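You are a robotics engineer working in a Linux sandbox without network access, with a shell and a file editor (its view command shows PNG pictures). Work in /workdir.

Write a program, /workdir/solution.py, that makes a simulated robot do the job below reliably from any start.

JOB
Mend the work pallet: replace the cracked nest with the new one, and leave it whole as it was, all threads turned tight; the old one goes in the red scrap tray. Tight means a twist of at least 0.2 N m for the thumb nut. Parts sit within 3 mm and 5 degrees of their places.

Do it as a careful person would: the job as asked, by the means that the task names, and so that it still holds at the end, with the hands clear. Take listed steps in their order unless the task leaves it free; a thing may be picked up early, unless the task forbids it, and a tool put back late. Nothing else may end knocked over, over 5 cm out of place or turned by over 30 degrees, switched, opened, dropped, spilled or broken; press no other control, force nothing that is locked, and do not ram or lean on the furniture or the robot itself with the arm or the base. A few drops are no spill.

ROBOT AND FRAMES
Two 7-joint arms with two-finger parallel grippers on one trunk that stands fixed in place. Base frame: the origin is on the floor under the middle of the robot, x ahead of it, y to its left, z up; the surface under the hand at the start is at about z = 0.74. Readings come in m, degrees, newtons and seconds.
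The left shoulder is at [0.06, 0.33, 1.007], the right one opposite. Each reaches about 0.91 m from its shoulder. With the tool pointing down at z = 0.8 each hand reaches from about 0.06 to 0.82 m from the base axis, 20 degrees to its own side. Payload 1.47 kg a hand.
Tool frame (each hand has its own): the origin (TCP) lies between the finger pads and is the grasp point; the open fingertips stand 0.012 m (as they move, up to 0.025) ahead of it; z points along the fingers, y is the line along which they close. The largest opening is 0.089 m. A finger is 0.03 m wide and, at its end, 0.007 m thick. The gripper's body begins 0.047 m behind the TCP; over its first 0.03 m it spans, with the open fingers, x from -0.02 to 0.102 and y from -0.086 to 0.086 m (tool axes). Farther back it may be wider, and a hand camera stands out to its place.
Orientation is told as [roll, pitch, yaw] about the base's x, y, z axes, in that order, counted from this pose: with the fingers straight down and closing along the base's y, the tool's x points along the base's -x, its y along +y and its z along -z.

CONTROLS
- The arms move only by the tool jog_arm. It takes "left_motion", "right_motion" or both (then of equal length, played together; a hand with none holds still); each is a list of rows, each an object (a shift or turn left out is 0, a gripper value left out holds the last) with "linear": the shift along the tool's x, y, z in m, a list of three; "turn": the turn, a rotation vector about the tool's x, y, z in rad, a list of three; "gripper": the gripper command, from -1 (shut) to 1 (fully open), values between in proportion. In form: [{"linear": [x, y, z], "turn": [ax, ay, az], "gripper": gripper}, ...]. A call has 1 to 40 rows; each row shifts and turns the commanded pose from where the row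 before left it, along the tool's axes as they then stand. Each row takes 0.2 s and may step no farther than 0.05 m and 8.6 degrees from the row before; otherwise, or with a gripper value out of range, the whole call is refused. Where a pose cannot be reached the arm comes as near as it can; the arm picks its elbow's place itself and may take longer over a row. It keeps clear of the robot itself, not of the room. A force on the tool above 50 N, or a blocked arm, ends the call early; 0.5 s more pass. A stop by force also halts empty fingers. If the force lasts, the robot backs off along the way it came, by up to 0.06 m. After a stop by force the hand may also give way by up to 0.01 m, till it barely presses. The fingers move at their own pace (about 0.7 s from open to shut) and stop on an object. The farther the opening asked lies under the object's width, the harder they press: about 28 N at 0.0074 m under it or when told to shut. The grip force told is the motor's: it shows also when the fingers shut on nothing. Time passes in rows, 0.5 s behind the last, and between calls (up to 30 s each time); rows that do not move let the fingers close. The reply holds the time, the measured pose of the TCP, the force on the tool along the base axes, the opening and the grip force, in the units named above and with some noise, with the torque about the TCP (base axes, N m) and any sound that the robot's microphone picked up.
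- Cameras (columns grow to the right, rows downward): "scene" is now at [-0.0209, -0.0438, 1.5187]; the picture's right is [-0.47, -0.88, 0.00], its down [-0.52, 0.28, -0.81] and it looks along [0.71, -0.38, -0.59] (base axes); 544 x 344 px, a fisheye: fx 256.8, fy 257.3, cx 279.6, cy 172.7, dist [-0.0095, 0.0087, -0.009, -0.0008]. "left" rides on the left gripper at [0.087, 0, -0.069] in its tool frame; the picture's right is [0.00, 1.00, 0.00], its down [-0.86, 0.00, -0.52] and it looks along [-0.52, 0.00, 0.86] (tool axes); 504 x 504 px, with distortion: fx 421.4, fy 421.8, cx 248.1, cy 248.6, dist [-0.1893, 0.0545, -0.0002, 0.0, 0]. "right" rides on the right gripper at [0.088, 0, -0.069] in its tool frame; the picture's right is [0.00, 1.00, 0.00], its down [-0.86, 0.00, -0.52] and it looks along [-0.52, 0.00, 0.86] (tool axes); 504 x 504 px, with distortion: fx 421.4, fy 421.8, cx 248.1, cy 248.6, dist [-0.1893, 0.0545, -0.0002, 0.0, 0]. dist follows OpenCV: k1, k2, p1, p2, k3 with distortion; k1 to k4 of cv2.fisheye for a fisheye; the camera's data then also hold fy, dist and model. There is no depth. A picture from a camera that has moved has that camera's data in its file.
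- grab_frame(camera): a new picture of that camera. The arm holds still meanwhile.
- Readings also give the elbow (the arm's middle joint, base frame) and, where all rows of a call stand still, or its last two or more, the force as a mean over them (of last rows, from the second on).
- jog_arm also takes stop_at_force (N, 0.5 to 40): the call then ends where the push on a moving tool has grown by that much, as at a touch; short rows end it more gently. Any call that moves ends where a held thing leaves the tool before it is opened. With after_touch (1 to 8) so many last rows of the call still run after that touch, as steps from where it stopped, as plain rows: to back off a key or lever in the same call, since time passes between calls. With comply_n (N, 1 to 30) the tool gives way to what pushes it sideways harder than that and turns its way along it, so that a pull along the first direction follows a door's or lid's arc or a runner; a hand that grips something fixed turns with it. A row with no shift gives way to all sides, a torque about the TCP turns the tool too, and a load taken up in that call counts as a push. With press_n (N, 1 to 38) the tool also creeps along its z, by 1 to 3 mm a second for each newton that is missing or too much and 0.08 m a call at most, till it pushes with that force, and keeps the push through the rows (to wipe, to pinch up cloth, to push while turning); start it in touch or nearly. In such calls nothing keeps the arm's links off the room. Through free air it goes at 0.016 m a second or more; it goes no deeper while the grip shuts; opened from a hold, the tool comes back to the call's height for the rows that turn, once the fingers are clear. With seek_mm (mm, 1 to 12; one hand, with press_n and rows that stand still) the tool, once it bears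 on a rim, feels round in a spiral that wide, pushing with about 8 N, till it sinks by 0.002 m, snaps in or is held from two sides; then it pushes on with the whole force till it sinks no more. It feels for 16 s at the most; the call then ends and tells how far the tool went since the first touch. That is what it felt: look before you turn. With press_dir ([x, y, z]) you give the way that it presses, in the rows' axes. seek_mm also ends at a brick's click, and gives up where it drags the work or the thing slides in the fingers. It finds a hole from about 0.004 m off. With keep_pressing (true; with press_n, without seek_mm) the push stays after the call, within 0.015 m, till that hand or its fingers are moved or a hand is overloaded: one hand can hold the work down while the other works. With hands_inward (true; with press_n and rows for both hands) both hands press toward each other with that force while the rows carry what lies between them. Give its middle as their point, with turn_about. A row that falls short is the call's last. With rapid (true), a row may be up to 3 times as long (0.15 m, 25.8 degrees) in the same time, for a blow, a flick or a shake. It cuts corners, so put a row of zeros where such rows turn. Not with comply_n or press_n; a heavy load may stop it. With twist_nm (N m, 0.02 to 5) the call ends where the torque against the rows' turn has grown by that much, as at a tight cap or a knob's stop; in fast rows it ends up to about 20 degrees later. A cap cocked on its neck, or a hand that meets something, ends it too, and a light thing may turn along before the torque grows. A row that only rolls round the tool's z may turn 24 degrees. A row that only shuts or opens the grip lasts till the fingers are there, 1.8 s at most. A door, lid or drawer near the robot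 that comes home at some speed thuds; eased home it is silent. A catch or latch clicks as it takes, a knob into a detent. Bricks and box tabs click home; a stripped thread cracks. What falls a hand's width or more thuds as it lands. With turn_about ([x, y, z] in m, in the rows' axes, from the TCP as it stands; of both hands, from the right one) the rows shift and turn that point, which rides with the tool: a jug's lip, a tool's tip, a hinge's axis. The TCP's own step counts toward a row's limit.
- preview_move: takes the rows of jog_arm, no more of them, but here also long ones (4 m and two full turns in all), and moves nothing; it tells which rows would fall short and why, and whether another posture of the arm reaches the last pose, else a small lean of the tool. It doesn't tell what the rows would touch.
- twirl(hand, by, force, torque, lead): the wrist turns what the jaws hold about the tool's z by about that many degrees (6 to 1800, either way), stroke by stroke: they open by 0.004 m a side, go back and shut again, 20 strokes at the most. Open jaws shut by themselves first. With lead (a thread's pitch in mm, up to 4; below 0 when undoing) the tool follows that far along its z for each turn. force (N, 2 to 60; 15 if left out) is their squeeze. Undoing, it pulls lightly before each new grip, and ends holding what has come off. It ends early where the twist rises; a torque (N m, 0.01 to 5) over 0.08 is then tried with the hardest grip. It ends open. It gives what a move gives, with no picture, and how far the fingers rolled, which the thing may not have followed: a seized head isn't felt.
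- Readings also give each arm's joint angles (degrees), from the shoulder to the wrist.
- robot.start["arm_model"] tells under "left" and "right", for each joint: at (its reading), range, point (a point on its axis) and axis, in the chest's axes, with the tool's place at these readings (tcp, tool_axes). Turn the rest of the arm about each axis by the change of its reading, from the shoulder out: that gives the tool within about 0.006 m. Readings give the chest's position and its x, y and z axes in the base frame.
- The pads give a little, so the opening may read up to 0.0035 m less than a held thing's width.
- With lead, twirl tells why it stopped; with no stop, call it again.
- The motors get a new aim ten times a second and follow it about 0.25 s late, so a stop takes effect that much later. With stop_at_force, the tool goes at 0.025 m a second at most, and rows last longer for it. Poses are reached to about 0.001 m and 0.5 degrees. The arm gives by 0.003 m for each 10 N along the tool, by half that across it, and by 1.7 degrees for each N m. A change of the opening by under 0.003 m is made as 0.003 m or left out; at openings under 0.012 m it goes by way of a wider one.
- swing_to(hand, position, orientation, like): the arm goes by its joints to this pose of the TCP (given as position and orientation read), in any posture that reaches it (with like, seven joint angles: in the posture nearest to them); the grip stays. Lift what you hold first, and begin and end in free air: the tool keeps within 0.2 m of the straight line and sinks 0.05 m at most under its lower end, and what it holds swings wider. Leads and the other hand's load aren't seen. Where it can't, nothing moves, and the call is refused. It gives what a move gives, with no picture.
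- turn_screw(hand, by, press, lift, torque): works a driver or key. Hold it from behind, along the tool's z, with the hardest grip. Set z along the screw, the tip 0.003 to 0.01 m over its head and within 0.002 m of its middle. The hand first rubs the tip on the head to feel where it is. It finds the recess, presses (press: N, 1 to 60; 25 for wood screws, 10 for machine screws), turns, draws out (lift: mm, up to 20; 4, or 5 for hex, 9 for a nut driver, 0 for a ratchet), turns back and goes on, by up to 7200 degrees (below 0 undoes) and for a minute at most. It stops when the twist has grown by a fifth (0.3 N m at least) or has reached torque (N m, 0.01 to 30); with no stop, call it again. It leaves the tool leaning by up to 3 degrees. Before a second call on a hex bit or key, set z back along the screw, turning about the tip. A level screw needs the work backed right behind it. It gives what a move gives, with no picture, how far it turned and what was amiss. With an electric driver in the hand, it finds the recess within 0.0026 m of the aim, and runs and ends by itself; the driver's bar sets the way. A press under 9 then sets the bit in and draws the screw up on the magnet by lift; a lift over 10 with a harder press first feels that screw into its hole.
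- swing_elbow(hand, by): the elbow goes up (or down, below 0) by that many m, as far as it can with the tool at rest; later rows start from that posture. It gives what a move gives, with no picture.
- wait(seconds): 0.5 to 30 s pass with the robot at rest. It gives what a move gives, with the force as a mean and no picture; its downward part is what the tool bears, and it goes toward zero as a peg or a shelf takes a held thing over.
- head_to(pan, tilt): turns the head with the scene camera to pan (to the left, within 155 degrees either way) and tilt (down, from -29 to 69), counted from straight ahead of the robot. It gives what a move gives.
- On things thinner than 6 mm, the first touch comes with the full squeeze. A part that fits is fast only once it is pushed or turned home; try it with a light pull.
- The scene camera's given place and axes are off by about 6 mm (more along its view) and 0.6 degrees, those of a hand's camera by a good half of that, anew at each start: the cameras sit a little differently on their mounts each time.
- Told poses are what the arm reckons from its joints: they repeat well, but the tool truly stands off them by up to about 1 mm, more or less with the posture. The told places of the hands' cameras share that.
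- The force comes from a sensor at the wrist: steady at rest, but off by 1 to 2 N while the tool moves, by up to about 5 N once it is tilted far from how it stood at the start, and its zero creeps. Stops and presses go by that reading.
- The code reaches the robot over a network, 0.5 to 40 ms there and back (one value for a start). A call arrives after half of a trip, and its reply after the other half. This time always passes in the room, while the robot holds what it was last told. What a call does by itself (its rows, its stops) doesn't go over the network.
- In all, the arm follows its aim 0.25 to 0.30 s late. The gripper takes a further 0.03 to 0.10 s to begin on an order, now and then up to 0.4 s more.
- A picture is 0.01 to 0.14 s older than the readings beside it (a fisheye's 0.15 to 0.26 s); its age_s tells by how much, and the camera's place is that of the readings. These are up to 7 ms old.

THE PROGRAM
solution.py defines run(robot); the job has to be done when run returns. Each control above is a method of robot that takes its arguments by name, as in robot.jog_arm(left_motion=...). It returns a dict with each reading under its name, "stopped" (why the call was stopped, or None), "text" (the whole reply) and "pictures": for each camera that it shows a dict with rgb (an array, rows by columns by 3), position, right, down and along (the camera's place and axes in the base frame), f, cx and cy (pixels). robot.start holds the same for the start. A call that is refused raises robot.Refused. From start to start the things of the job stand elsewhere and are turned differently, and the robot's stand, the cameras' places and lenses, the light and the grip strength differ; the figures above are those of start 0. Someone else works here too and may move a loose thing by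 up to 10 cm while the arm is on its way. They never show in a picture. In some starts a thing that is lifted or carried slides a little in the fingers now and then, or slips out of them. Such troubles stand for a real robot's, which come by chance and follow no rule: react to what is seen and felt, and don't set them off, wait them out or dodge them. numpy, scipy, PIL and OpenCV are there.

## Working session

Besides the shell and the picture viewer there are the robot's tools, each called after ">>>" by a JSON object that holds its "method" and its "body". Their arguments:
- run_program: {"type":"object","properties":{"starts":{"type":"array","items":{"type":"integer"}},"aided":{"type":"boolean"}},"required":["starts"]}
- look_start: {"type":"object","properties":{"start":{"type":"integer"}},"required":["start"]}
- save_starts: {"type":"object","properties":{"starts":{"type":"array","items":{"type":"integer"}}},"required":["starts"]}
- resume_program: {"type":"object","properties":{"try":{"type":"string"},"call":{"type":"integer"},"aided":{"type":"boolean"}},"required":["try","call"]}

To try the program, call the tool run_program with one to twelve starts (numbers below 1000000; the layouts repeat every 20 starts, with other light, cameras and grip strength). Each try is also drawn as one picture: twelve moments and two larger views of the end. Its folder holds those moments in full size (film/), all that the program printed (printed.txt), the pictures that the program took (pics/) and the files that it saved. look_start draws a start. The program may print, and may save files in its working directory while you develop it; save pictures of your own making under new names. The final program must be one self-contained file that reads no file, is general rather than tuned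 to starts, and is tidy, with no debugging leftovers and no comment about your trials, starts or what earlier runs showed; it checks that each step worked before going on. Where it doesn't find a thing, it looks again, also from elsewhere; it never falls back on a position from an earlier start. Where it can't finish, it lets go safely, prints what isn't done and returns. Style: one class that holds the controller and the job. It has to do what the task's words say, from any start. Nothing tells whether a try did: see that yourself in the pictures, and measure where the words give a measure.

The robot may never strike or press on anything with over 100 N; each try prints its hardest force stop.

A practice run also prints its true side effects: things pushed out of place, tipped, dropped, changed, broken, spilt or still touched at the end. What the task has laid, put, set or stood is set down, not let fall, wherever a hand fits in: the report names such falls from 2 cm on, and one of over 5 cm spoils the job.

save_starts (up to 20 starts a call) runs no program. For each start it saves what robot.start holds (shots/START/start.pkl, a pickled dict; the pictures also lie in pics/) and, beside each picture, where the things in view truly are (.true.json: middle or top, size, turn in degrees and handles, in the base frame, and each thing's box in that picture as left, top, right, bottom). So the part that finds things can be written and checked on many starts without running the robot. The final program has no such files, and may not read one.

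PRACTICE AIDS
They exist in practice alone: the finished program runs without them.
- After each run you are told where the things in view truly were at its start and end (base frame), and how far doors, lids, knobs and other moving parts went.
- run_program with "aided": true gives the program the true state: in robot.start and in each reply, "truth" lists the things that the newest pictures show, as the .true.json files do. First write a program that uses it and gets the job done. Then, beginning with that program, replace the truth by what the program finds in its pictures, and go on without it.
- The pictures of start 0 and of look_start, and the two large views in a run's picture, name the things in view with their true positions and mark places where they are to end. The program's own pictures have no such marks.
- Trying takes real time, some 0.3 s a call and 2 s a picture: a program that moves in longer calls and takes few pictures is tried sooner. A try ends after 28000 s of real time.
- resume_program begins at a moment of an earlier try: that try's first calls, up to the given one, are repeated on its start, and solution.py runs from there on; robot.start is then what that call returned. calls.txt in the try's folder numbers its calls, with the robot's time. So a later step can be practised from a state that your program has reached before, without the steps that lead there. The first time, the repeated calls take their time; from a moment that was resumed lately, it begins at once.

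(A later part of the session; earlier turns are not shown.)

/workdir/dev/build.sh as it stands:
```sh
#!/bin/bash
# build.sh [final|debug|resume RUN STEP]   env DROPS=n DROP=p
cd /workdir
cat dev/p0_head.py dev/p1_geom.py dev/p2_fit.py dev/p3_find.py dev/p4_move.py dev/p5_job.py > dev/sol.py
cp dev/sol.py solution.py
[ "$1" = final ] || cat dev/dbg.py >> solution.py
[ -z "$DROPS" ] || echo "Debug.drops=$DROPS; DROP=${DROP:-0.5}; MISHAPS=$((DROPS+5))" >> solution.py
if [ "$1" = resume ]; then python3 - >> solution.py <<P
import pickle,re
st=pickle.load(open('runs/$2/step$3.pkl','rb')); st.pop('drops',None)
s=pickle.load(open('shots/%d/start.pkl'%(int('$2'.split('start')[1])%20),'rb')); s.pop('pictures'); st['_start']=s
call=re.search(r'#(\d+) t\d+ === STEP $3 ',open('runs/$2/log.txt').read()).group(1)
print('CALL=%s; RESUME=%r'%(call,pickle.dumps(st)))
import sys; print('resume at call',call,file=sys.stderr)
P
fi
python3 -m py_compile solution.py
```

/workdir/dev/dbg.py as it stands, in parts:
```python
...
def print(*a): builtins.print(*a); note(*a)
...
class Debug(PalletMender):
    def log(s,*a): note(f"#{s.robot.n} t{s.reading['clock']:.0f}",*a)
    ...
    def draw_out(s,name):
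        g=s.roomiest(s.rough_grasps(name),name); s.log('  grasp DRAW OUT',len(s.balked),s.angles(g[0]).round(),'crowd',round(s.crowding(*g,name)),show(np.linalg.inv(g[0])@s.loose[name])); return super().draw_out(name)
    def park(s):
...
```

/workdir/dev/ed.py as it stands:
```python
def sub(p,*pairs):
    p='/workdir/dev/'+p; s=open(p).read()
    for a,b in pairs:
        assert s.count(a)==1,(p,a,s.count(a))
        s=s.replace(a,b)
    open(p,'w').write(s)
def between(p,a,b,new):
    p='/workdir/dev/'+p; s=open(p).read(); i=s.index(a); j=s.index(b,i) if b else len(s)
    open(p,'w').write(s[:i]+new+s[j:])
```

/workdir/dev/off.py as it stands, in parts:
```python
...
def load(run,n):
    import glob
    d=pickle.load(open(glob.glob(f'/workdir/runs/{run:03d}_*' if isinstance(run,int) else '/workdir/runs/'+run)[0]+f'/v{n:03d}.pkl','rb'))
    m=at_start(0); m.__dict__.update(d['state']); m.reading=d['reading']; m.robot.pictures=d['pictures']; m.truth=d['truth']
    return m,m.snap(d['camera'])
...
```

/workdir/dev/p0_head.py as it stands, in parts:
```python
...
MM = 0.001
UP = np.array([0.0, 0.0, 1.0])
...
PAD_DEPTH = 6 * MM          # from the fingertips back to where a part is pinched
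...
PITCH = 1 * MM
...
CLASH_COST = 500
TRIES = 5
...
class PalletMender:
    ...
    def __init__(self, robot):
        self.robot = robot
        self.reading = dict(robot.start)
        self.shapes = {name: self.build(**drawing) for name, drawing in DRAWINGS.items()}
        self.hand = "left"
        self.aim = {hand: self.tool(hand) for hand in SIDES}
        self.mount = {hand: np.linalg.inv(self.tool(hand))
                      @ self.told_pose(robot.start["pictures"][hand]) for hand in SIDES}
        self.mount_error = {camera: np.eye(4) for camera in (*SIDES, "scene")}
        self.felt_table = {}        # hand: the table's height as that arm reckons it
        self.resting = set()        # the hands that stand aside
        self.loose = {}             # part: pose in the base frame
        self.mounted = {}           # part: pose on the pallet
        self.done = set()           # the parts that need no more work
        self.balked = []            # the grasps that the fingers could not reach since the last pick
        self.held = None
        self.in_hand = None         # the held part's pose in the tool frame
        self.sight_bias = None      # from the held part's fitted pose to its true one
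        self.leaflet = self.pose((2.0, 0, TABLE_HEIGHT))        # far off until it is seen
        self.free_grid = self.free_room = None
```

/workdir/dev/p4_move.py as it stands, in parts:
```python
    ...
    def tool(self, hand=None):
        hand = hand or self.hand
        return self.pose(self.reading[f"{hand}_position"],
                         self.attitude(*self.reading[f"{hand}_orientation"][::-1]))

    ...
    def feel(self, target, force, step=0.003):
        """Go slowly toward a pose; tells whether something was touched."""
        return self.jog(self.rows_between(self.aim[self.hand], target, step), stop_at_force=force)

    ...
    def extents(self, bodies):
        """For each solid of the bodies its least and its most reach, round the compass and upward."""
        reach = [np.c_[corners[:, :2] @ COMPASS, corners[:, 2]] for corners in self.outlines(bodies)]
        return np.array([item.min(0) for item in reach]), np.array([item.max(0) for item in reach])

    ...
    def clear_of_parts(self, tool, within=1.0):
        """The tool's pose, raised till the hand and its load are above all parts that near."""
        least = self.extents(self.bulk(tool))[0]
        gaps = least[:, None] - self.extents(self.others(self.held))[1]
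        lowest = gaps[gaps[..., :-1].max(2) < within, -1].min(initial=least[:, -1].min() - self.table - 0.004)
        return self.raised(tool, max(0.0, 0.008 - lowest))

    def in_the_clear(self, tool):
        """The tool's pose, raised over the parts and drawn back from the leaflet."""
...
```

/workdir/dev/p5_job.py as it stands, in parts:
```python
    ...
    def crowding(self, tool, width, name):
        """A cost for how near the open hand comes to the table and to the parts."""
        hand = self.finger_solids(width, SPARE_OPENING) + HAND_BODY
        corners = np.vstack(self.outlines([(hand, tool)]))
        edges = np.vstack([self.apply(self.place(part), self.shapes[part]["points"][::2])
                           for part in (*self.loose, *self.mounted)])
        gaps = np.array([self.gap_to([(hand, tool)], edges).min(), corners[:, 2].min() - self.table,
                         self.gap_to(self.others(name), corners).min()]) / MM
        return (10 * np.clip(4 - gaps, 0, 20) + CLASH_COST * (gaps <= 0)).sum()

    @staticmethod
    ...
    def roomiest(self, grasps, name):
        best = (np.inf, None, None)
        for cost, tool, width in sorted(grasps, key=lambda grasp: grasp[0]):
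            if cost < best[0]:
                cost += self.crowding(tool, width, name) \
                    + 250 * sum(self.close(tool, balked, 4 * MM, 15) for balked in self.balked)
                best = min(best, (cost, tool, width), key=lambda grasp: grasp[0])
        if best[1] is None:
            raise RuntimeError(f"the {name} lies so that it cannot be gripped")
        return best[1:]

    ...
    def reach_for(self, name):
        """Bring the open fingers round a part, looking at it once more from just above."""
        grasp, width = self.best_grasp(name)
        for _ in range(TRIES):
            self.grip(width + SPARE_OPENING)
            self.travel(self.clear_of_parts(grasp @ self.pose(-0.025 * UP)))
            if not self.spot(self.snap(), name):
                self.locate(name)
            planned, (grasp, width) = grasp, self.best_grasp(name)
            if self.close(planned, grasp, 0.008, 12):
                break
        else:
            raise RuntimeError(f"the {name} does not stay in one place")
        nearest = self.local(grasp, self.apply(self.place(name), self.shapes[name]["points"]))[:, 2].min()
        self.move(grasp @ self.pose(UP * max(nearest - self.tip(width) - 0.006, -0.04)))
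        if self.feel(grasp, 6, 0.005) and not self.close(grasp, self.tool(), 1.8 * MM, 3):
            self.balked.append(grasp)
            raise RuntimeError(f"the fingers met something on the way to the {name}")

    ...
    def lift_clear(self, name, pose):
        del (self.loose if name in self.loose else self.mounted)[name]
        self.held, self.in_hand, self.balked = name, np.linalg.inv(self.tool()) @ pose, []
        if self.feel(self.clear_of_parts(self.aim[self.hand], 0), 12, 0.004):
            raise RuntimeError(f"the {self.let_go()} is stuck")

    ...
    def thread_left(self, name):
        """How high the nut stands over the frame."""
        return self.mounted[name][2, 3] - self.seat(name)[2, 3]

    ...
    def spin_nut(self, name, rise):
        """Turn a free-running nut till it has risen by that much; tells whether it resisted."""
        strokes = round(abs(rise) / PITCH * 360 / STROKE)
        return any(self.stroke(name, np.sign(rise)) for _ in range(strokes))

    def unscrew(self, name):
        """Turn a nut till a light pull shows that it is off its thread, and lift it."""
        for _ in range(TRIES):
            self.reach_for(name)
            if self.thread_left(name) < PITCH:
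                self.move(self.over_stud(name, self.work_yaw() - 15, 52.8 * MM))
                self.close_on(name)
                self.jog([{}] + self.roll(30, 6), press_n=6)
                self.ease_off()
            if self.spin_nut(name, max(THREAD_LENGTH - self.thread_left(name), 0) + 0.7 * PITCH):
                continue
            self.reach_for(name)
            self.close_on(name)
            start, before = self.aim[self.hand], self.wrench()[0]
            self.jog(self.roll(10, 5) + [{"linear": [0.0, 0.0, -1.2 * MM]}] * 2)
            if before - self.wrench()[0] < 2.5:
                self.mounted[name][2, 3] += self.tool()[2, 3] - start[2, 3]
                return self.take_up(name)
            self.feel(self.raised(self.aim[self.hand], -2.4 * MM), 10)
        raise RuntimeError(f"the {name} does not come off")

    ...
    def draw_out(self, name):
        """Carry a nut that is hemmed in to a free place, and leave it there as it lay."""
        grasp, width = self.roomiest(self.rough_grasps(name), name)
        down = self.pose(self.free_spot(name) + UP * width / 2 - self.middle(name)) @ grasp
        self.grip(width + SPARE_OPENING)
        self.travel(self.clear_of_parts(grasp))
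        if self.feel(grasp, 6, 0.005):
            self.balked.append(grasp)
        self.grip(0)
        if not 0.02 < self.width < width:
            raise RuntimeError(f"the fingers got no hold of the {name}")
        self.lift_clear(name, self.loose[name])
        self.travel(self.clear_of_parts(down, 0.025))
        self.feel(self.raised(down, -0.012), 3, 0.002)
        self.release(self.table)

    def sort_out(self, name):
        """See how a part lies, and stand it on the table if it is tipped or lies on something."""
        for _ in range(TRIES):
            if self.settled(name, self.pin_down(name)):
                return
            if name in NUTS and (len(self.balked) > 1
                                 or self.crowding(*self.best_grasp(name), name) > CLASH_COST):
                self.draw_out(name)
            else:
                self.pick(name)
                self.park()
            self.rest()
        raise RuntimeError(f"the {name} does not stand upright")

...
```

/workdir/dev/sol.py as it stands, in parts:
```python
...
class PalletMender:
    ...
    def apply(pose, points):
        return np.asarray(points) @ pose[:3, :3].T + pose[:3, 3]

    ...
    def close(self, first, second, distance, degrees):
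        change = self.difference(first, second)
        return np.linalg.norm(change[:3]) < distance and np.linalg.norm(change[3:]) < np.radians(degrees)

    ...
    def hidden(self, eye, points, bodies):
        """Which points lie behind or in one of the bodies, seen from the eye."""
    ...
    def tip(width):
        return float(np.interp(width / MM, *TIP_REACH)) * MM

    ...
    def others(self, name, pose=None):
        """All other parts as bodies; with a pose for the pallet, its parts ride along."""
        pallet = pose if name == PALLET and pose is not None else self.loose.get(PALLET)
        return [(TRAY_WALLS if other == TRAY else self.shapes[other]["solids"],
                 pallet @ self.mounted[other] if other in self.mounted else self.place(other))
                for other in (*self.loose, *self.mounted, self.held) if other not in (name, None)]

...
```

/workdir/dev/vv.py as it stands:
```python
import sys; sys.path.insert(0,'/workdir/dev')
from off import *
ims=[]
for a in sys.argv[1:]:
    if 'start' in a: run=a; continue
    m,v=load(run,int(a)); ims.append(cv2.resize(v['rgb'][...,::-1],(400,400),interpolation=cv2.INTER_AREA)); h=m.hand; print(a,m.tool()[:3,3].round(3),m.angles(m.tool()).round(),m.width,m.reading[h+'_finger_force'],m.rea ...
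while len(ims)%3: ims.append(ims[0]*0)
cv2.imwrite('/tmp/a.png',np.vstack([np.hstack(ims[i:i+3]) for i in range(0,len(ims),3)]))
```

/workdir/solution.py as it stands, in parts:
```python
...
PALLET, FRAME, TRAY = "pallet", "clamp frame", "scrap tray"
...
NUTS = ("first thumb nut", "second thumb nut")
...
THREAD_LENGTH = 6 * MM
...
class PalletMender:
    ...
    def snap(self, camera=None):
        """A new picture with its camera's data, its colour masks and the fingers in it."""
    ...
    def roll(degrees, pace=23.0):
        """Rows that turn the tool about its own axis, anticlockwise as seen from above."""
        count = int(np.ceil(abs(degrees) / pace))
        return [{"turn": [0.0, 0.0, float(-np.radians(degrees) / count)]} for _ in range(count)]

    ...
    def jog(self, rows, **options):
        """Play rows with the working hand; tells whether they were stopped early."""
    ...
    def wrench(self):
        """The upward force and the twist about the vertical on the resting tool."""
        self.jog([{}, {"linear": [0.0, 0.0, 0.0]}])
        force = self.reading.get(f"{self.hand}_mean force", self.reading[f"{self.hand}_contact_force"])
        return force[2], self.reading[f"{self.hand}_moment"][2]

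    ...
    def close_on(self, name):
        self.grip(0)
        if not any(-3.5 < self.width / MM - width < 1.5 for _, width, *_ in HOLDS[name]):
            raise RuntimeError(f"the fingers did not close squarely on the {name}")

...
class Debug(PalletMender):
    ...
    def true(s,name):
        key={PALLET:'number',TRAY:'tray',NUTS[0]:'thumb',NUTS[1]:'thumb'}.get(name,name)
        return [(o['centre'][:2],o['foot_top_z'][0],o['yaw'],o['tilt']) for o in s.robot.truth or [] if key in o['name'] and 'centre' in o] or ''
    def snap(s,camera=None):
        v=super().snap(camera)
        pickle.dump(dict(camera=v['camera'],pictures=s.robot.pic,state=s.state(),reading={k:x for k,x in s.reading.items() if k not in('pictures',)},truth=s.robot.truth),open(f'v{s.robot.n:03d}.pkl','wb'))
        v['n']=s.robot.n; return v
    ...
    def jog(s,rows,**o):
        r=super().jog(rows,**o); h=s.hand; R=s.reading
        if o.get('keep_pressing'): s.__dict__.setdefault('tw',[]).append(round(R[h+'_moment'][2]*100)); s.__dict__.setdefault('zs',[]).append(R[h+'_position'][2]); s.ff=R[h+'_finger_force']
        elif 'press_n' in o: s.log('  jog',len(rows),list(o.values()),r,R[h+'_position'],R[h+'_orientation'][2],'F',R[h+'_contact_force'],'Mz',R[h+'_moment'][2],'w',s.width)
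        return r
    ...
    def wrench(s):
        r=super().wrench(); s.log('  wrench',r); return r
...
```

```bash
cd /workdir; awk '/#31[0-9] |#32[0-9] |#33[0-9] |#34[0-9] |#44[0-9] |#45[0-9] |#46[0-4] /' runs/027_start110/log.txt | cut -c1-210; ls runs/027_start110/v4[3-6]*; ls runs/027_start60/v2[0-2]*; python3 dev/vv.py 027_start60 196 199 203
```

```text
#316 t594 spot pallet True [0.95, 0.95, 0.97] [570.6, -40.1, 740.0][0.0, 0.0, 85.5] [([0.571, -0.041], 0.74, -95.0, 0)]
#322 t600 SEARCH 'second thumb nut' [318, 320, 322] [0.5752, 0.0136, 0.765] before [] cpu 0.8
#322 t600 SETTLED second thumb nut True mounted [0.0, 0.0, 0.87, 0.93, 0.88, 0.93, 0.87, 0.93, 0.43, 0.56, 0.5, 0.53] [575.0, 13.0, 794.0] lean 1 [([0.575, 0.013], 0.781, -64.0, 0), ([0.46, -0.013], 0.74, 10.0,
#322 t600 === STEP 3 take_off ('second thumb nut',) cpu 20.8
#325 t603 spot pallet True [0.98] [570.7, -40.3, 740.0][0.0, 0.0, 85.6] [([0.571, -0.041], 0.74, -95.0, 0)]
#325 t603 spot second thumb nut True [0.9] [54.2, 0.0, 41.0][0.0, 0.0, 0.0] [([0.575, 0.013], 0.781, -64.0, 0), ([0.46, -0.013], 0.74, 10.0, 0)]
  #329 MOVED number four pallet [13.  2. 15.] 6 ['twist_nm']
  #329 jog_arm stopped in row 2 (left hand): the torque grew by the amount asked; the commanded pose is now the measured one {}
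#329 t609   resisted 1.0 () -0.01 5.6
#329 t609   spun True [0.2]
#332 t613 spot pallet True [0.52, 0.21, 0.94, 0.2, 0.75] [583.9, -39.1, 740.0][0.0, 0.0, 99.9] [([0.584, -0.04], 0.74, -80.0, 0)]
#332 t613 spot second thumb nut True [0.93] [54.2, -0.0, 41.1][0.0, 0.0, -0.0] [([0.575, 0.013], 0.781, -61.0, 0), ([0.46, -0.013], 0.74, 10.0, 0)]
#335 t615 spot pallet True [0.98] [583.8, -39.0, 740.0][0.0, 0.0, 99.9] [([0.584, -0.04], 0.74, -80.0, 0)]
#335 t615 spot second thumb nut True [0.93] [54.3, 0.0, 40.8][0.0, 0.0, -0.0] [([0.575, 0.013], 0.781, -61.0, 0), ([0.46, -0.013], 0.74, 10.0, 0)]
#345 t638   spun False [0.4, 0.1, 0.3, -0.0]
#348 t640 spot pallet True [0.93] [583.7, -38.5, 740.0][0.0, 0.0, 99.9] [([0.584, -0.04], 0.74, -80.0, 0)]
#348 t640 spot second thumb nut True [0.93] [54.2, 0.0, 41.5][0.0, 0.0, -0.0] [([0.574, 0.014], 0.781, 60.0, 0), ([0.46, -0.013], 0.74, 10.0, 0)]
#440 t762 spot scrap tray True [0.86, 0.86, 0.85, 0.85, 0.84] [561.6, -229.3, 739.9][0.0, 0.0, 89.9] [([0.56, -0.23], 0.74, -90.0, 0)]
#441 t762 spot cracked nest True [0.97] [560.0, -229.7, 743.9][0.0, 0.0, 99.8] [([0.56, -0.23], 0.744, -80.0, 0)]
#441 t762 === STEP 7 put_on ('new nest',) cpu 29.1
#447 t774 spot new nest True [0.23, 0.97, 0.97, 0.97, 0.97] [497.9, 248.8, 740.0][0.0, 0.0, 143.9] [([0.498, 0.248], 0.74, 144.0, 0)]
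#450 t776 spot new nest True [0.97] [498.1, 248.8, 740.0][0.0, 0.0, 143.8] [([0.498, 0.248], 0.74, 144.0, 0)]
#455 t781 took new nest [0.88, 0.85] [-0.3, -0.5, 36.4][179.9, -0.1, 179.9] bias [0.3, -0.0, -0.5][0.0, 0.0, 0.0] w 0.0319 9.1
  #456 MOVED number four pallet [ 14. -92.  -8.] 24 []
  #456 MOVED red scrap tray [  0. -47.   2.] 24 []
#457 t786 spot pallet True [0.09, 0.8, 0.33, 0.08, 0.03] [597.8, -130.9, 740.0][0.0, 0.0, 92.3] [([0.598, -0.132], 0.74, -88.0, 0)]
#457 t786 held new nest [0.29, 0.5, 0.53, 0.21, 0.32, 0.34, 0.79, 0.8] [-0.4, 0.2, 48.9][179.9, 0.4, 180.0] [([0.584, -0.039], 0.782, 100.0, 0)]
#459 t790 spot pallet True [0.97] [597.8, -130.9, 740.0][0.0, 0.0, 92.3] [([0.598, -0.132], 0.74, -88.0, 0)]
#459 t790 held new nest [0.88] [-0.4, 0.2, 49.0][179.9, 0.4, 179.9] [([0.599, -0.131], 0.782, 93.0, 0)]
#462 t794   touch [ 0.  -0.1  4.8]
runs/027_start110/v432.pkl
runs/027_start110/v433.pkl
runs/027_start110/v440.pkl
runs/027_start110/v441.pkl
runs/027_start110/v447.pkl
runs/027_start110/v450.pkl
runs/027_start110/v454.pkl
runs/027_start110/v457.pkl
runs/027_start110/v459.pkl
runs/027_start110/v465.pkl
runs/027_start60/v203.pkl
runs/027_start60/v211.pkl
runs/027_start60/v213.pkl
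runs/027_start60/v215.pkl
runs/027_start60/v217.pkl
runs/027_start60/v220.pkl
runs/027_start60/v224.pkl
196 [ 0.423 -0.051  0.909] [97.  0.  0.] 0.0703 0.0 [0.2, 0.0, 0.5]
199 [ 0.425 -0.017  0.828] [160. -20.  -0.] 0.0384 0.2 [0.4, 0.0, 0.7]
203 [ 0.417 -0.014  0.773] [160. -20.  -0.] 0.0271 28.3 [0.2, -0.2, 0.9]
```

View /tmp/a.png

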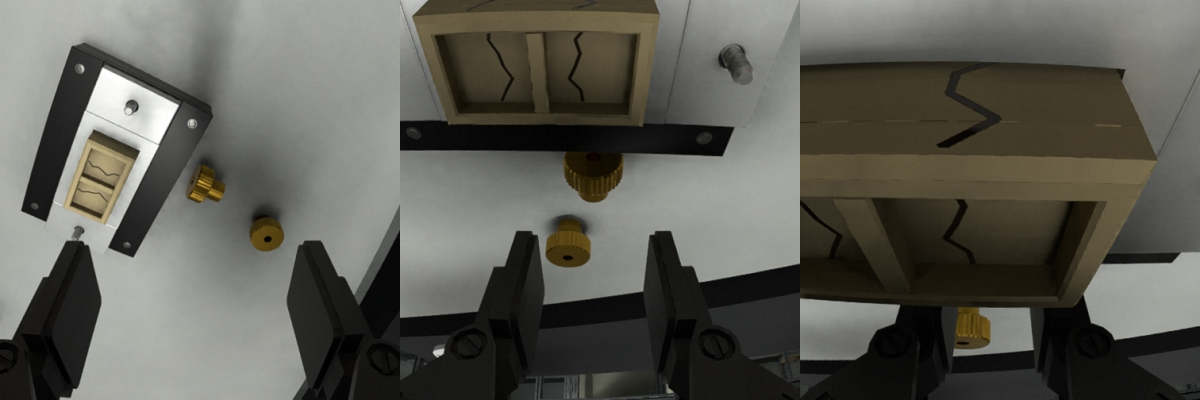

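```bash
cd /workdir; cat > /tmp/sl.py <<'E'
import re,glob,numpy as np
n=0
for f in sorted(glob.glob('runs/0[12]*/log.txt')):
    last=None
    for l in open(f):
        m=re.search(r'(took|held) ([a-z ]+) \[.*?\] \[(.*?)\]\[(.*?)\]',l)
        if not m: continue
        v=np.array([float(x) for x in (m.group(3)+','+m.group(4)).split(',')])
        if m.group(1)=='took': n+=1; ff=l.split()[-1]
        elif last is not None and last[0]==m.group(2):
            d=v-last[1]; d[3:]=(d[3:]+180)%360-180
            if np.abs(d[:3]).max()>2.5 and abs(last[1][4])<5: print(f.split('/')[1],l.split()[0],m.group(2),d[:5].round(1),ff)
        last=(m.group(2),v)
print(n)
E
python3 /tmp/sl.py; grep -h -B3 "SETTLED cracked nest True" runs/02*/log.txt | grep "SETTLED\|DROP" | cut -c1-50,130-230 | head -20;  grep "MOVED" runs/0[12]*/log.txt | python3 -c "
import sys,re
for l in sys.stdin:
    v=[float(x) for x in re.search(r'\[(.*?)\]',l).group(1).split()]
    if max(map(abs,v[:2]))>14: print(l.strip()[5:130])"
```

```text
016_start5 #147 cracked nest [-0.2  0.   2.8  0.  -0.7] 27.7
017_start15 #152 cracked nest [ 0.2  0.1  5.2  0.  -0.4] 28.0
020_start22 #286 new nest [-0.3 -0.1  5.4  0.  -0.7] 27.7
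020_start23 #267 cracked nest [-8.8  0.4  1.   0.   2.7] 27.3
020_start35 #428 new nest [ 1.7 -0.1 11.2 -4.6  0. ] 11.3
020_start35 #451 clamp frame [ 0.   0.1  6.   0.  -0.1] 27.4
021_start45 #339 first thumb nut [-0.3 -0.1  4.2  0.   0.2] 27.4
023_start54 #281 new nest [ 0.6  0.3  8.4  0.  -2.5] 27.8
023_start54 #283 new nest [-4.2 -0.5  3.5  0.3 -7.9] 27.8
023_start54 #553 second thumb nut [-0.9  0.   4.  -1.2  0. ] 28.0
023_start56 #217 clamp frame [-0.2  0.   2.7  0.   0.1] 27.6
023_start56 #308 new nest [-0.3 -0.2 10.1  0.  -0.5] 27.7
023_start56 #355 new nest [ 0.  -0.1  6.3  0.  -0.8] 27.9
023_start56 #382 new nest [-0.1  0.   5.1  0.   0.4] 27.8
023_start58 #192 cracked nest [ 0.1 -0.   3.1  0.   0.1] 28.5
023_start61 #263 cracked nest [-0.4  0.   5.6  0.   0. ] 28.0
023_start68 #237 cracked nest [ 0.  -0.1  3.6  0.   0.5] 27.6
027_start110 #457 new nest [-0.1  0.7 12.5  0.   0.5] 9.1
709
#495 t744 SETTLED cracked nest True  [0.54, 0.99, .0, 0)]
#257 t458 SETTLED cracked nest True  [0.74, 0.55, 9.0, 0)]
#414 t628 SETTLED cracked nest True  [0.98, 0.55, 73.0, 0)]
#553 t792 SETTLED cracked nest True  [0.98, 0.53, -73.0, 0)]
#394 t663 SETTLED cracked nest True  [0.96, 0.72, .0, 0)]
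#230 t420 SETTLED cracked nest True  [0.98, 0.45, -99.0, 0)]
#255 t455 SETTLED cracked nest True  [0.97, 0.74, 10.0, 0)]
#321 t550 SETTLED cracked nest True  [0.95, 0.99,  220.0, 756.0] lean 0 [([0.342, 0.22], 0.74, -105.0, 0)]
#275 t479 SETTLED cracked nest True  [0.93, 0.99, 21.0, 755.0] lean 0 [([0.374, 0.02], 0.74, -73.0, 0)]
#285 t496 SETTLED cracked nest True  [0.96, 0.99,  -111.0, 756.0] lean 0 [([0.436, -0.112], 0.74, -65.0, 0)]
#310 t529 SETTLED cracked nest True  [0.82, 0.98,  -218.0, 760.0] lean 0 [([0.547, -0.219], 0.744, -69.0, 0)]
#235 t424 SETTLED cracked nest True  [0.82, 0.85, -178.0, 760.0] lean 1 [([0.399, -0.178], 0.744, -179.0, 0)]
#251 t449 SETTLED cracked nest True  [0.93, 0.98, -118.0, 755.0] lean 0 [([0.278, -0.118], 0.74, -84.0, 0)]
#276 t482 SETTLED cracked nest True  [0.88, 0.98,  -217.0, 755.0] lean 0 [([0.335, -0.216], 0.74, -48.0, 0)]
#300 t512 SETTLED cracked nest True  [0.93, 0.98, -216.0, 755.0] lean 0 [([0.335, -0.216], 0.74, -48.0, 0)]
#241 t449 SETTLED cracked nest True mounted [0.35,18.0, 26.0, 776.0] lean 1 [([0.418, 0.027], 0.76, -102.0, 0)]
#271 t480 SETTLED cracked nest True  [0.82, 0.9, 0, 760.0] lean 0 [([0.466, -0.279], 0.744, -78.0, 0)]
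#274 t495 SETTLED cracked nest True  [0.8, 0.96, 0-179.0, 759.0] lean 0 [([0.462, -0.179], 0.744, -138.0, 0)]
017_start16/log.txt:  #87 MOVED number four pallet [ 31. 103. 170.] 21 []
017_start16/log.txt:  #88 MOVED number four pallet [ -82.  -66. -238.] 21 []
020_start21/log.txt:  #200 MOVED pallet leaflet [18.  0.  3.] 13 []
020_start21/log.txt:  #222 MOVED pallet leaflet [58. 25.  1.] 7 []
020_start21/log.txt:  #237 MOVED pallet leaflet [24.  2. -4.] 9 []
020_start27/log.txt:  #492 MOVED pallet leaflet [15. -9.  4.] 9 []
020_start27/log.txt:  #500 MOVED pallet leaflet [ 37. -22.   3.] 9 []
020_start28/log.txt:  #241 MOVED red scrap tray [ 20.   0. 359.] 6 []
020_start28/log.txt:  #376 MOVED number four pallet [ 15. -12.   3.] 14 []
020_start28/log.txt:  #531 MOVED pallet leaflet [23. -2.  5.] 9 []
020_start28/log.txt:  #533 MOVED pallet leaflet [ 25. -10.   6.] 9 []
020_start35/log.txt:  #427 MOVED number four pallet [ 14. -17.  -1.] 12 []
021_start46/log.txt:  #177 MOVED number four pallet [20. -1. 22.] 6 ['twist_nm']
023_start54/log.txt:  #107 MOVED number four pallet [-15. -10.  21.] 6 ['twist_nm']
023_start59/log.txt:  #106 MOVED number four pallet [-18.  11.  20.] 6 ['twist_nm']
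023_start68/log.txt:  #175 MOVED number four pallet [19.  1. 19.] 6 ['twist_nm']
027_start110/log.txt:  #456 MOVED number four pallet [ 14. -92.  -8.] 24 []
027_start110/log.txt:  #456 MOVED red scrap tray [  0. -47.   2.] 24 []
```

```bash
cd /workdir; cat > /tmp/e4.py <<'E'
import sys; sys.path.insert(0,'dev')
from ed import *
sub('p0_head.py',("self.balked = []            # the grasps that the fingers could not reach since the last pick","self.tried = []             # the grasps tried since a part was last lifted"))
sub('p5_job.py',
("for balked in self.balked","for tried in self.tried"),("self.close(tool, balked,","self.close(tool, tried,"),
("""        if self.feel(grasp, 6, 0.005) and not self.close(grasp, self.tool(), 1.8 * MM, 3):
            self.balked.append(grasp)
""","""        self.tried.append(grasp)
        if self.feel(grasp, 6, 0.005) and not self.close(grasp, self.tool(), 1.8 * MM, 3):
"""),
("self.in_hand, self.balked =","self.in_hand, self.tried ="),
("""        if self.feel(grasp, 6, 0.005):
            self.balked.append(grasp)
""","""        self.tried.append(grasp)
        self.feel(grasp, 6, 0.005)
"""),
("len(self.balked)","len(self.tried)"),
("""        for _ in range(TRIES):
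            self.reach_for(name)
            if self.thread_left(name) < PITCH:
""","""        for attempt in range(TRIES):
            self.reach_for(name)
            if attempt == 0 or self.thread_left(name) < PITCH:
"""),
("""        return (10 * np.clip(4 - gaps, 0, 20) + CLASH_COST * (gaps <= 0)).sum()
""","""        unseen = self.hidden((tool @ self.mount[self.hand])[:3, 3],
                             self.apply(tool, [UP * (self.tip(width) - PAD_DEPTH)]), self.others(name))
        return (10 * np.clip(4 - gaps, 0, 20) + CLASH_COST * ((gaps <= 0) | unseen)).sum()
"""),
('''"""A cost for how near the open hand comes to the table and to the parts."""''','''"""A cost for how near the open hand comes to the table and the parts, and for a blocked view."""'''))
sub('p4_move.py',("""        gaps = least[:, None] - self.extents(self.others(self.held))[1]
""","""        gaps = least[:, None] - self.extents(self.others(self.held))[1]
        if self.held:       # leave room for the load to slide down to the fingertips
            top = self.apply(self.in_hand, self.shapes[self.held]["points"])[:, 2].min()
            gaps[..., -1] -= max(0.0, self.tip(self.width) - PAD_DEPTH - top)
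"""))
E
python3 /tmp/e4.py; python3 - <<'E'
import pickle
p='/workdir/runs/027_start110/step3.pkl'; s=pickle.load(open(p,'rb')); s['tried']=[]; pickle.dump(s,open(p,'wb'))
E
dev/build.sh resume 027_start110 3; grep -n "clear_of_parts" dev/p*.py | cut -c1-170; grep -B12 -A3 "met something" runs/027_start115/log.txt | cut -c1-200;  grep -B6 -A3 "did not get" runs/027_start114/log.txt | cut -c1-200
```

```text
dev/p4_move.py:129:    def clear_of_parts(self, tool, within=1.0):
dev/p4_move.py:141:        while self.leaflet_gap(clear := self.clear_of_parts(tool, 0.025 if self.held else 1.0)) < 0.03:
dev/p5_job.py:80:            self.travel(self.clear_of_parts(grasp @ self.pose(-0.025 * UP)))
dev/p5_job.py:102:        if self.feel(self.clear_of_parts(self.aim[self.hand], 0), 12, 0.004):
dev/p5_job.py:181:        self.move(self.clear_of_parts(down, 0.01))
dev/p5_job.py:192:            self.travel(self.clear_of_parts(self.tool_for(spot, yaw), 0.025))
dev/p5_job.py:211:        self.travel(self.clear_of_parts(target(over + 0.006), 0.025))
dev/p5_job.py:475:            self.move(self.clear_of_parts(self.aim[self.hand]), exact=False)
dev/p5_job.py:510:        self.travel(self.clear_of_parts(grasp))
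dev/p5_job.py:517:        self.travel(self.clear_of_parts(down, 0.025))
#218 t398 spot cracked nest True [0.87] [461.2, -230.6, 744.0][0.0, 0.0, 107.9] [([0.462, -0.23], 0.744, -72.0, 0)]
#218 t398 === STEP 5 put_on ('new nest',) cpu 6.0
#221 t402 spot new nest True [0.35, 0.93, 0.93, 0.93, 0.93] [349.2, 223.0, 740.0][0.0, 0.0, 80.1] [([0.349, 0.223], 0.74, -100.0, 0)]
#226 t408 took new nest [0.74, 0.85] [0.5, -0.6, 35.9][-179.9, 0.1, -0.0] bias [-0.3, 0.0, -0.6][0.0, 0.0, 0.0] w 0.032 27.4
#228 t412 spot pallet True [0.97] [431.4, -6.0, 740.0][0.0, 0.0, 47.9] [([0.432, -0.006], 0.74, -132.0, 0)]
#228 t412 held new nest [0.86] [1.2, -0.6, 36.1][-179.9, -0.5, 0.2] [([0.432, -0.006], 0.795, -132.0, 0)]
#230 t416   touch [0.5 0.5 5.3]
#233 t417 spot pallet True [0.92] [431.1, -5.9, 740.0][0.0, 0.0, 47.9] [([0.432, -0.006], 0.74, -132.0, 0)]
#233 t417 home new nest True [0.93] [-0.2, -0.3, 0.4][-0.0, 0.3, 0.2] [([0.432, -0.006], 0.76, -132.0, 0)]
#233 t417 === STEP 6 put_on ('clamp frame',) cpu 6.7
#236 t420 spot clamp frame True [0.93] [303.5, -147.5, 740.4][0.0, 0.0, 48.1] [([0.304, -0.147], 0.74, -132.0, 0)]
#238 t423   touch [-0.5  0.7  5.7]
Mishap: the fingers met something on the way to the clamp frame.
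#245 t434 spot pallet True [0.76] [431.4, -5.9, 740.0][0.0, 0.0, 47.8] [([0.432, -0.006], 0.74, -132.0, 0)]
#251 t441 SEARCH 'clamp frame' [247, 249, 251] [0.3035, -0.1475, 0.765] before [] cpu 2.6
#257 t453 SEARCH 'clamp frame' [253, 255, 257] [0.3026, -0.0929, 0.7451] before [0.97, 0.99, 0.4, 0.53, 0.43, 0.47, 0.19, 0.31, 0.97, 0.99, 0.97, 0.99, 0.0, 0.0, 0.2, 0.28, 0.25, 0.3, 0.21, 0.25, 0.41
#375 t641   grasp [ 24. -20.   0.] 0.028 crowd 21 strain 18 [-16.9, -0.0, 25.2][180.0, 69.9, 180.0]
#375 t641   grasp [ 24. -20.   0.] 0.028 crowd 21 strain 18 [-16.9, -0.0, 25.2][180.0, 69.9, 180.0]
#378 t646 spot second thumb nut True [0.96] [295.5, -6.3, 753.8][-0.0, -89.9, 23.6] [([0.283, -0.011], 0.734, -67.0, 90), ([0.25, -0.064], 0.74, -171.0, 0)]
#378 t646   grasp [ 24. -20.   0.] 0.028 crowd 21 strain 12 [-16.9, -0.0, 25.2][180.0, 69.9, 180.0]
#383 t652 took second thumb nut [0.91, 0.92] [-16.5, -0.6, 25.4][179.2, 69.9, 179.2] bias [-0.1, 0.0, -0.2][0.0, 0.0, 0.0] w 0.0268 27.4
  #384 jog_arm None {'left hand out of reach, approached as far as the arm can': 'row 32 (row 32: the arm would meet the other arm; short by 0.002 m and 3.0 degrees)'}
Mishap: the left hand did not get to [ 0.27  -0.141  0.783].
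  #385 jog_arm None {'left hand out of reach, approached as far as the arm can': 'row 1 (row 1: the arm would meet the other arm; short by 0.003 m and 5.0 degrees)'}
#386 t663   touch [-0.1 -0.1 28.9]
  #388 jog_arm None {'left hand out of reach, approached as far as the arm can': 'row 1 (row 1: the arm would meet the other arm; short by 0.015 m and 0.0 degrees)'}resume at call 322
```

>>> {"method": "resume_program", "body": {"try": "027_start110", "call": 322, "aided": true}}

```text
start 110: the program ran to its end; ended at 1162 s after 355 calls; force stops 0; side effects: none; picture: runs/028_start110/film.png
truly, at the start (base frame, m): number four pallet middle [0.572, -0.042, 0.763], turned -95.0 degrees; new nest middle [0.498, 0.248, 0.755], turned 144.0 degrees; clamp frame middle [0.572, -0.042, 0.77], turned -95.0 degrees; thumb nut middle [0.577, 0.012, 0.787], turned -95.0 degrees; thumb nut middle [0.567, -0.096, 0.787], turned -95.0 degrees; cracked nest middle [0.572, -0.042, 0.775], turned -95.0 degrees; red scrap tray top [0.56, -0.23, 0.744], turned -90.0 degrees; red scrap tray middle [0.56, -0.23, 0.755], turned -90.0 degrees; pallet leaflet middle [0.775, 0.103, 0.873], turned -82.0 degrees
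truly, at the end (base frame, m): number four pallet middle [0.616, -0.022, 0.763], turned -54.0 degrees; new nest middle [0.616, -0.021, 0.775], turned 126.0 degrees; clamp frame middle [0.616, -0.021, 0.77], turned -53.0 degrees; thumb nut middle [0.584, 0.022, 0.787], turned -48.0 degrees; thumb nut middle [0.648, -0.065, 0.787], turned 58.0 degrees; cracked nest middle [0.559, -0.229, 0.759], turned -80.0 degrees; red scrap tray top [0.56, -0.23, 0.744], turned -90.0 degrees; red scrap tray middle [0.56, -0.23, 0.755], turned -90.0 degrees
Mishap: the clamp frame slipped out of the fingers.
The first thumb nut is tight at 0.34 N m.
The second thumb nut is tight at 0.28 N m.
The pallet is mended.
```

```bash
cd /workdir; head -22 runs/028_start110/log.txt | cut -c1-220; grep "MOVED" runs/028_start110/log.txt; awk '/#29[0-9] |#30[0-9] |#31[0-6] /' runs/027_start110/log.txt | cut -c1-210; for r in 021_start46:177 023_start54:107 023_start59:106 023_start68:175; do grep -B4 -A5 "#${r#*:} MOVED" runs/${r%:*}/log.txt | grep -v "spot pallet"| cut -c1-200; done
```

```text
#322 t600 === STEP 3 take_off ('second thumb nut',) cpu 0.6
#325 t602 spot pallet True [0.95] [571.1, -40.3, 740.0][0.0, 0.0, 85.6] [([0.571, -0.041], 0.74, -95.0, 0)]
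#325 t602 spot second thumb nut True [0.92] [54.1, 0.0, 41.1][0.0, 0.0, 0.0] [([0.575, 0.013], 0.781, -64.0, 0), ([0.46, -0.013], 0.74, 10.0, 0)]
  #330 MOVED number four pallet [25.  3. 27.] 6 ['press_n']
#330 t609   jog 6 [6] False [0.5762, 0.0126, 0.818] 100.1 F [-0.6, 1.5, 6.2] Mz -0.21 w 0.0271
  #333 MOVED number four pallet [15. 12. 17.] 6 ['twist_nm']
  #333 jog_arm stopped in row 2 (left hand): the torque grew by the amount asked; the commanded pose is now the measured one {}
#333 t614   resisted 1.0 () -0.01 5.7
#333 t614   spun True [-0.1]
#336 t618 spot pallet False [0.08, 0.28, 0.44, 0.1] [571.1, -40.3, 740.0][0.0, 0.0, 85.6] [([0.611, -0.026], 0.74, -51.0, 0)]
#336 t618 spot second thumb nut False [] [54.1, 0.0, 41.1][0.0, 0.0, 0.0] [([0.577, 0.016], 0.781, -35.0, 0), ([0.46, -0.013], 0.74, 10.0, 0)]
#338 t621 spot pallet True [0.05, 0.9, 0.26, 0.19, 0.08] [611.3, -25.2, 740.0][0.0, 0.0, 129.6] [([0.611, -0.026], 0.74, -51.0, 0)]
#338 t621 spot second thumb nut True [0.91] [54.1, -0.0, 41.1][0.0, 0.0, -0.0] [([0.577, 0.016], 0.781, -35.0, 0), ([0.46, -0.013], 0.74, 10.0, 0)]
#341 t626 spot pallet True [0.93] [610.9, -25.3, 740.0][0.0, 0.0, 129.6] [([0.611, -0.026], 0.74, -51.0, 0)]
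#341 t626 spot second thumb nut True [0.86] [54.3, 0.1, 40.9][0.0, 0.0, -0.0] [([0.577, 0.016], 0.781, -35.0, 0), ([0.46, -0.013], 0.74, 10.0, 0)]
#349 t644   spun False [0.3, 0.7, 0.1]
#352 t646 spot pallet True [0.95] [610.8, -24.9, 740.0][0.0, 0.0, 129.6] [([0.611, -0.026], 0.74, -51.0, 0)]
#352 t646 spot second thumb nut True [0.86] [54.3, -0.1, 41.1][0.0, 0.0, 0.0] [([0.576, 0.016], 0.781, -35.0, 0), ([0.46, -0.013], 0.74, 10.0, 0)]
#356 t650   wrench (1.07, 0.0)
#358 t652   wrench (0.33, 0.0)
#360 t654 took second thumb nut [0.9, 0.91] [0.1, -0.6, 37.0][179.8, -0.1, -170.3] bias [-0.1, -0.0, 0.1][0.0, 0.0, 0.0] w 0.0271 28.2
#362 t657 held second thumb nut [0.94] [0.7, 0.1, 36.8][179.8, 0.0, -170.3] [([0.555, 0.102], 0.752, -95.0, 0), ([0.46, -0.013], 0.74, 10.0, 0)]
  #330 MOVED number four pallet [25.  3. 27.] 6 ['press_n']
  #333 MOVED number four pallet [15. 12. 17.] 6 ['twist_nm']
  #508 MOVED number four pallet [0. 2. 1.] 10 []
  #562 MOVED number four pallet [ 2.  0. -2.] 1 ['press_n', 'keep_pressing']
  #582 MOVED number four pallet [ 3.  1. -1.] 11 ['press_n']
  #633 MOVED number four pallet [-1.  2.  0.] 18 ['twist_nm']
#297 t569   spun False [0.4, 0.1, 0.4, -0.0, 0.3, 0.1, 0.2, 0.9, 0.3, 0.6, 0.2, 0.4, 0.3, 0.8, 0.7, 0.2, 0.5, 0.2, -0.3, 0.1, -0.2]
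#300 t572 spot pallet True [0.91] [571.1, -40.6, 740.0][0.0, 0.0, 85.4] [([0.571, -0.041], 0.74, -95.0, 0)]
#300 t572 spot second thumb nut True [0.9] [54.1, 0.2, 41.5][0.0, 0.0, 0.0] [([0.575, 0.013], 0.781, -71.0, 0), ([0.46, -0.013], 0.74, 10.0, 0)]
#304 t576   wrench (0.54, 0.0)
#306 t578   wrench (-0.11, 0.0)
  #308 jog_arm stopped in row 3 (left hand): the held thing left the tool; the commanded pose is now the measured one {}
#316 t594 spot pallet True [0.95, 0.95, 0.97] [570.6, -40.1, 740.0][0.0, 0.0, 85.5] [([0.571, -0.041], 0.74, -95.0, 0)]
#170 t326 SETTLED second thumb nut True mounted [0.0, 0.0, 0.86, 0.89, 0.86, 0.88, 0.55, 0.61, 0.85, 0.89, 0.44, 0.46] [367.0, 86.0, 794.0] lean 1 [([0.367, 0.086], 0.781, -57.0, 0), ([0.372, 0.186], 
#170 t326 === STEP 3 take_off ('second thumb nut',) cpu 4.7
#173 t330 spot second thumb nut True [0.91] [54.3, 0.1, 41.2][0.0, 0.0, 0.0] [([0.367, 0.086], 0.781, -57.0, 0), ([0.372, 0.186], 0.74, -65.0, 0)]
  #177 MOVED number four pallet [20. -1. 22.] 6 ['twist_nm']
  #177 jog_arm stopped in row 2 (left hand): the torque grew by the amount asked; the commanded pose is now the measured one {}
#177 t336   resisted 1.0 () 0.01 5.8
#177 t336   spun True [0.2]
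#180 t340 spot second thumb nut True [0.95] [54.5, -0.1, 40.9][0.0, 0.0, 0.0] [([0.367, 0.085], 0.781, -56.0, 0), ([0.372, 0.186], 0.74, -65.0, 0)]
#100 t183 SETTLED first thumb nut True mounted [0.27, 0.29, 0.81, 0.89, 0.8, 0.89, 0.82, 0.89, 0.46, 0.51, 0.41, 0.48] [380.0, -64.0, 793.0] lean 1 [([0.337, 0.036], 0.775, -67.0, 0), ([0.38, -0.063],
#100 t183 === STEP 2 take_off ('first thumb nut',) cpu 4.0
#103 t187 spot first thumb nut True [0.92] [-54.0, 0.2, 41.0][0.0, 0.0, -0.0] [([0.337, 0.036], 0.775, -67.0, 0), ([0.38, -0.063], 0.781, -16.0, 0)]
  #107 MOVED number four pallet [-15. -10.  21.] 6 ['twist_nm']
  #107 jog_arm stopped in row 3 (left hand): the torque grew by the amount asked; the commanded pose is now the measured one {}
#107 t193   resisted 1.0 () -0.02 5.6
#107 t193   spun True [-0.1]
#110 t198 spot first thumb nut False [] [-54.0, 0.2, 41.0][0.0, 0.0, -0.0] [([0.307, 0.016], 0.775, -47.0, 0), ([0.38, -0.064], 0.781, -11.0, 0)]
#99 t198 SETTLED first thumb nut True mounted [0.0, 0.0, 0.79, 0.92, 0.79, 0.92, 0.79, 0.91, 0.48, 0.59, 0.5, 0.53] [305.0, 2.0, 794.0] lean 1 [([0.373, 0.086], 0.775, -128.0, 0), ([0.306, 0.001], 0.7
#99 t198 === STEP 2 take_off ('first thumb nut',) cpu 4.4
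#102 t202 spot first thumb nut True [0.9] [-54.2, -0.0, 41.1][0.0, 0.0, -0.0] [([0.373, 0.086], 0.775, -128.0, 0), ([0.306, 0.001], 0.781, -80.0, 0)]
  #106 MOVED number four pallet [-18.  11.  20.] 6 ['twist_nm']
  #106 jog_arm stopped in row 3 (left hand): the torque grew by the amount asked; the commanded pose is now the measured one {}
#106 t208   resisted 1.0 () 0.03 5.7
#106 t208   spun True [0.6]
#109 t212 spot first thumb nut True [0.89] [-54.3, -0.2, 41.2][0.0, 0.0, -0.0] [([0.338, 0.106], 0.775, -107.0, 0), ([0.306, 0.002], 0.781, -75.0, 0)]
#168 t320 SETTLED second thumb nut True mounted [0.0, 0.0, 0.87, 0.9, 0.87, 0.92, 0.88, 0.91, 0.87, 0.9, 0.46, 0.48] [343.0, 177.0, 794.0] lean 1 [([0.341, 0.176], 0.781, -59.0, 0), ([0.262, -0.013], 
#168 t320 === STEP 3 take_off ('second thumb nut',) cpu 4.9
#171 t324 spot second thumb nut True [0.96] [54.3, 0.1, 41.2][0.0, 0.0, -0.0] [([0.341, 0.176], 0.781, -59.0, 0), ([0.262, -0.013], 0.74, 144.0, 0)]
  #175 MOVED number four pallet [19.  1. 19.] 6 ['twist_nm']
  #175 jog_arm stopped in row 3 (left hand): the torque grew by the amount asked; the commanded pose is now the measured one {}
#175 t331   resisted 1.0 () 0.02 5.8
#175 t331   spun True [-0.1]
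#178 t334 spot second thumb nut True [0.93] [54.4, -0.0, 41.0][0.0, 0.0, -0.0] [([0.342, 0.176], 0.781, -58.0, 0), ([0.262, -0.013], 0.74, 144.0, 0)]
```

```bash
cd /workdir; dev/build.sh resume 027_start110 3; cat >> solution.py <<'E'
def exp(s):
    name=NUTS[1]
    s.reach_for(name); s.close_on(name); s.wrench()
    for i in range(4):
        s.jog([{"linear": [0.0, 0.0, -1.2 * MM]}]); s.wrench(); s.snap(); s.log(s.true(name),s.true(PALLET))
    for i in range(4):
        s.jog(s.roll(4)); s.wrench(); s.snap(); s.log(s.true(name),s.true(PALLET))
Debug.run=exp
E
```

```text
resume at call 322
```

>>> {"method": "resume_program", "body": {"try": "027_start110", "call": 322, "aided": true}}

```text
start 110: the program ran to its end; ended at 621 s after 31 calls; force stops 0; side effects: p4 nut0 is still touched; picture: runs/029_start110/film.png
truly, at the start (base frame, m): number four pallet middle [0.572, -0.042, 0.763], turned -95.0 degrees; new nest middle [0.498, 0.248, 0.755], turned 144.0 degrees; clamp frame middle [0.572, -0.042, 0.77], turned -95.0 degrees; thumb nut middle [0.577, 0.012, 0.787], turned -95.0 degrees; thumb nut middle [0.567, -0.096, 0.787], turned -95.0 degrees; cracked nest middle [0.572, -0.042, 0.775], turned -95.0 degrees; red scrap tray top [0.56, -0.23, 0.744], turned -90.0 degrees; red scrap tray middle [0.56, -0.23, 0.755], turned -90.0 degrees; pallet leaflet middle [0.775, 0.103, 0.873], turned -82.0 degrees
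truly, at the end (base frame, m): number four pallet middle [0.571, -0.041, 0.763], turned -95.0 degrees; new nest middle [0.498, 0.248, 0.755], turned 144.0 degrees; clamp frame middle [0.571, -0.041, 0.77], turned -95.0 degrees; thumb nut middle [0.575, 0.013, 0.798], turned -48.0 degrees; thumb nut middle [0.46, -0.013, 0.752], turned 10.0 degrees; cracked nest middle [0.571, -0.041, 0.775], turned -95.0 degrees; red scrap tray top [0.56, -0.23, 0.744], turned -90.0 degrees; pallet leaflet middle [0.775, 0.103, 0.873], turned -82.0 degrees; red scrap tray middle [0.56, -0.23, 0.755], turned -90.0 degrees
```

```bash
cd /workdir; cut -c1-200 runs/029_start110/log.txt
```

```text
#325 t602 spot pallet True [0.95] [570.8, -40.5, 740.0][0.0, 0.0, 85.6] [([0.571, -0.041], 0.74, -95.0, 0)]
#325 t602 spot second thumb nut True [0.9] [54.1, 0.0, 41.1][0.0, 0.0, 0.0] [([0.575, 0.013], 0.781, -64.0, 0), ([0.46, -0.013], 0.74, 10.0, 0)]
#329 t607   wrench (0.8, 0.0)
#331 t609   wrench (-1.51, 0.0)
#332 t609 [([0.575, 0.013], 0.781, -64.0, 0), ([0.46, -0.013], 0.74, 10.0, 0)] [([0.571, -0.041], 0.74, -95.0, 0)]
#334 t611   wrench (-0.01, 0.0)
#335 t611 [([0.575, 0.013], 0.784, -64.0, 0), ([0.46, -0.013], 0.74, 10.0, 0)] [([0.571, -0.041], 0.74, -95.0, 0)]
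#337 t612   wrench (-0.13, 0.0)
#338 t612 [([0.575, 0.013], 0.784, -64.0, 0), ([0.46, -0.013], 0.74, 10.0, 0)] [([0.571, -0.041], 0.74, -95.0, 0)]
#340 t614   wrench (0.06, -0.01)
#341 t614 [([0.575, 0.013], 0.786, -64.0, 0), ([0.46, -0.013], 0.74, 10.0, 0)] [([0.571, -0.041], 0.74, -95.0, 0)]
#343 t616   wrench (-0.05, 0.0)
#344 t616 [([0.575, 0.013], 0.786, -60.0, 0), ([0.46, -0.013], 0.74, 10.0, 0)] [([0.571, -0.041], 0.74, -95.0, 0)]
#346 t618   wrench (0.1, 0.0)
#347 t618 [([0.575, 0.013], 0.786, -57.0, 0), ([0.46, -0.013], 0.74, 10.0, 0)] [([0.571, -0.041], 0.74, -95.0, 0)]
#349 t620   wrench (-0.16, 0.0)
#350 t620 [([0.575, 0.013], 0.786, -53.0, 0), ([0.46, -0.013], 0.74, 10.0, 0)] [([0.571, -0.041], 0.74, -95.0, 0)]
#352 t621   wrench (0.16, 0.0)
#353 t621 [([0.575, 0.013], 0.786, -48.0, 0), ([0.46, -0.013], 0.74, 10.0, 0)] [([0.571, -0.041], 0.74, -95.0, 0)]
```

```bash
cd /workdir; cat > /tmp/e5.py <<'E'
import sys; sys.path.insert(0,'dev')
from ed import *
sub('p5_job.py',
("            if attempt == 0 or self.thread_left(name) < PITCH:\n","            if self.thread_left(name) < PITCH:\n"),
("""            if self.spin_nut(name, max(THREAD_LENGTH - self.thread_left(name), 0) + 0.7 * PITCH):
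                continue
            self.reach_for(name)
""","""            threaded = attempt > 0 or self.thread_left(name) < THREAD_LENGTH - PITCH
            if threaded:
                if self.spin_nut(name, max(THREAD_LENGTH - self.thread_left(name), 0) + 0.7 * PITCH):
                    continue
                self.reach_for(name)
"""),
("self.jog(self.roll(10, 5) + [","self.jog(self.roll(10 if threaded else 0, 5) + ["))
sub('dbg.py',("len(s.balked)","len(s.tried)"))
E
python3 /tmp/e5.py; DROPS=6 DROP=0.22 dev/build.sh debug; echo "HEM=0.25" >> solution.py
```

```text
(no output)
```

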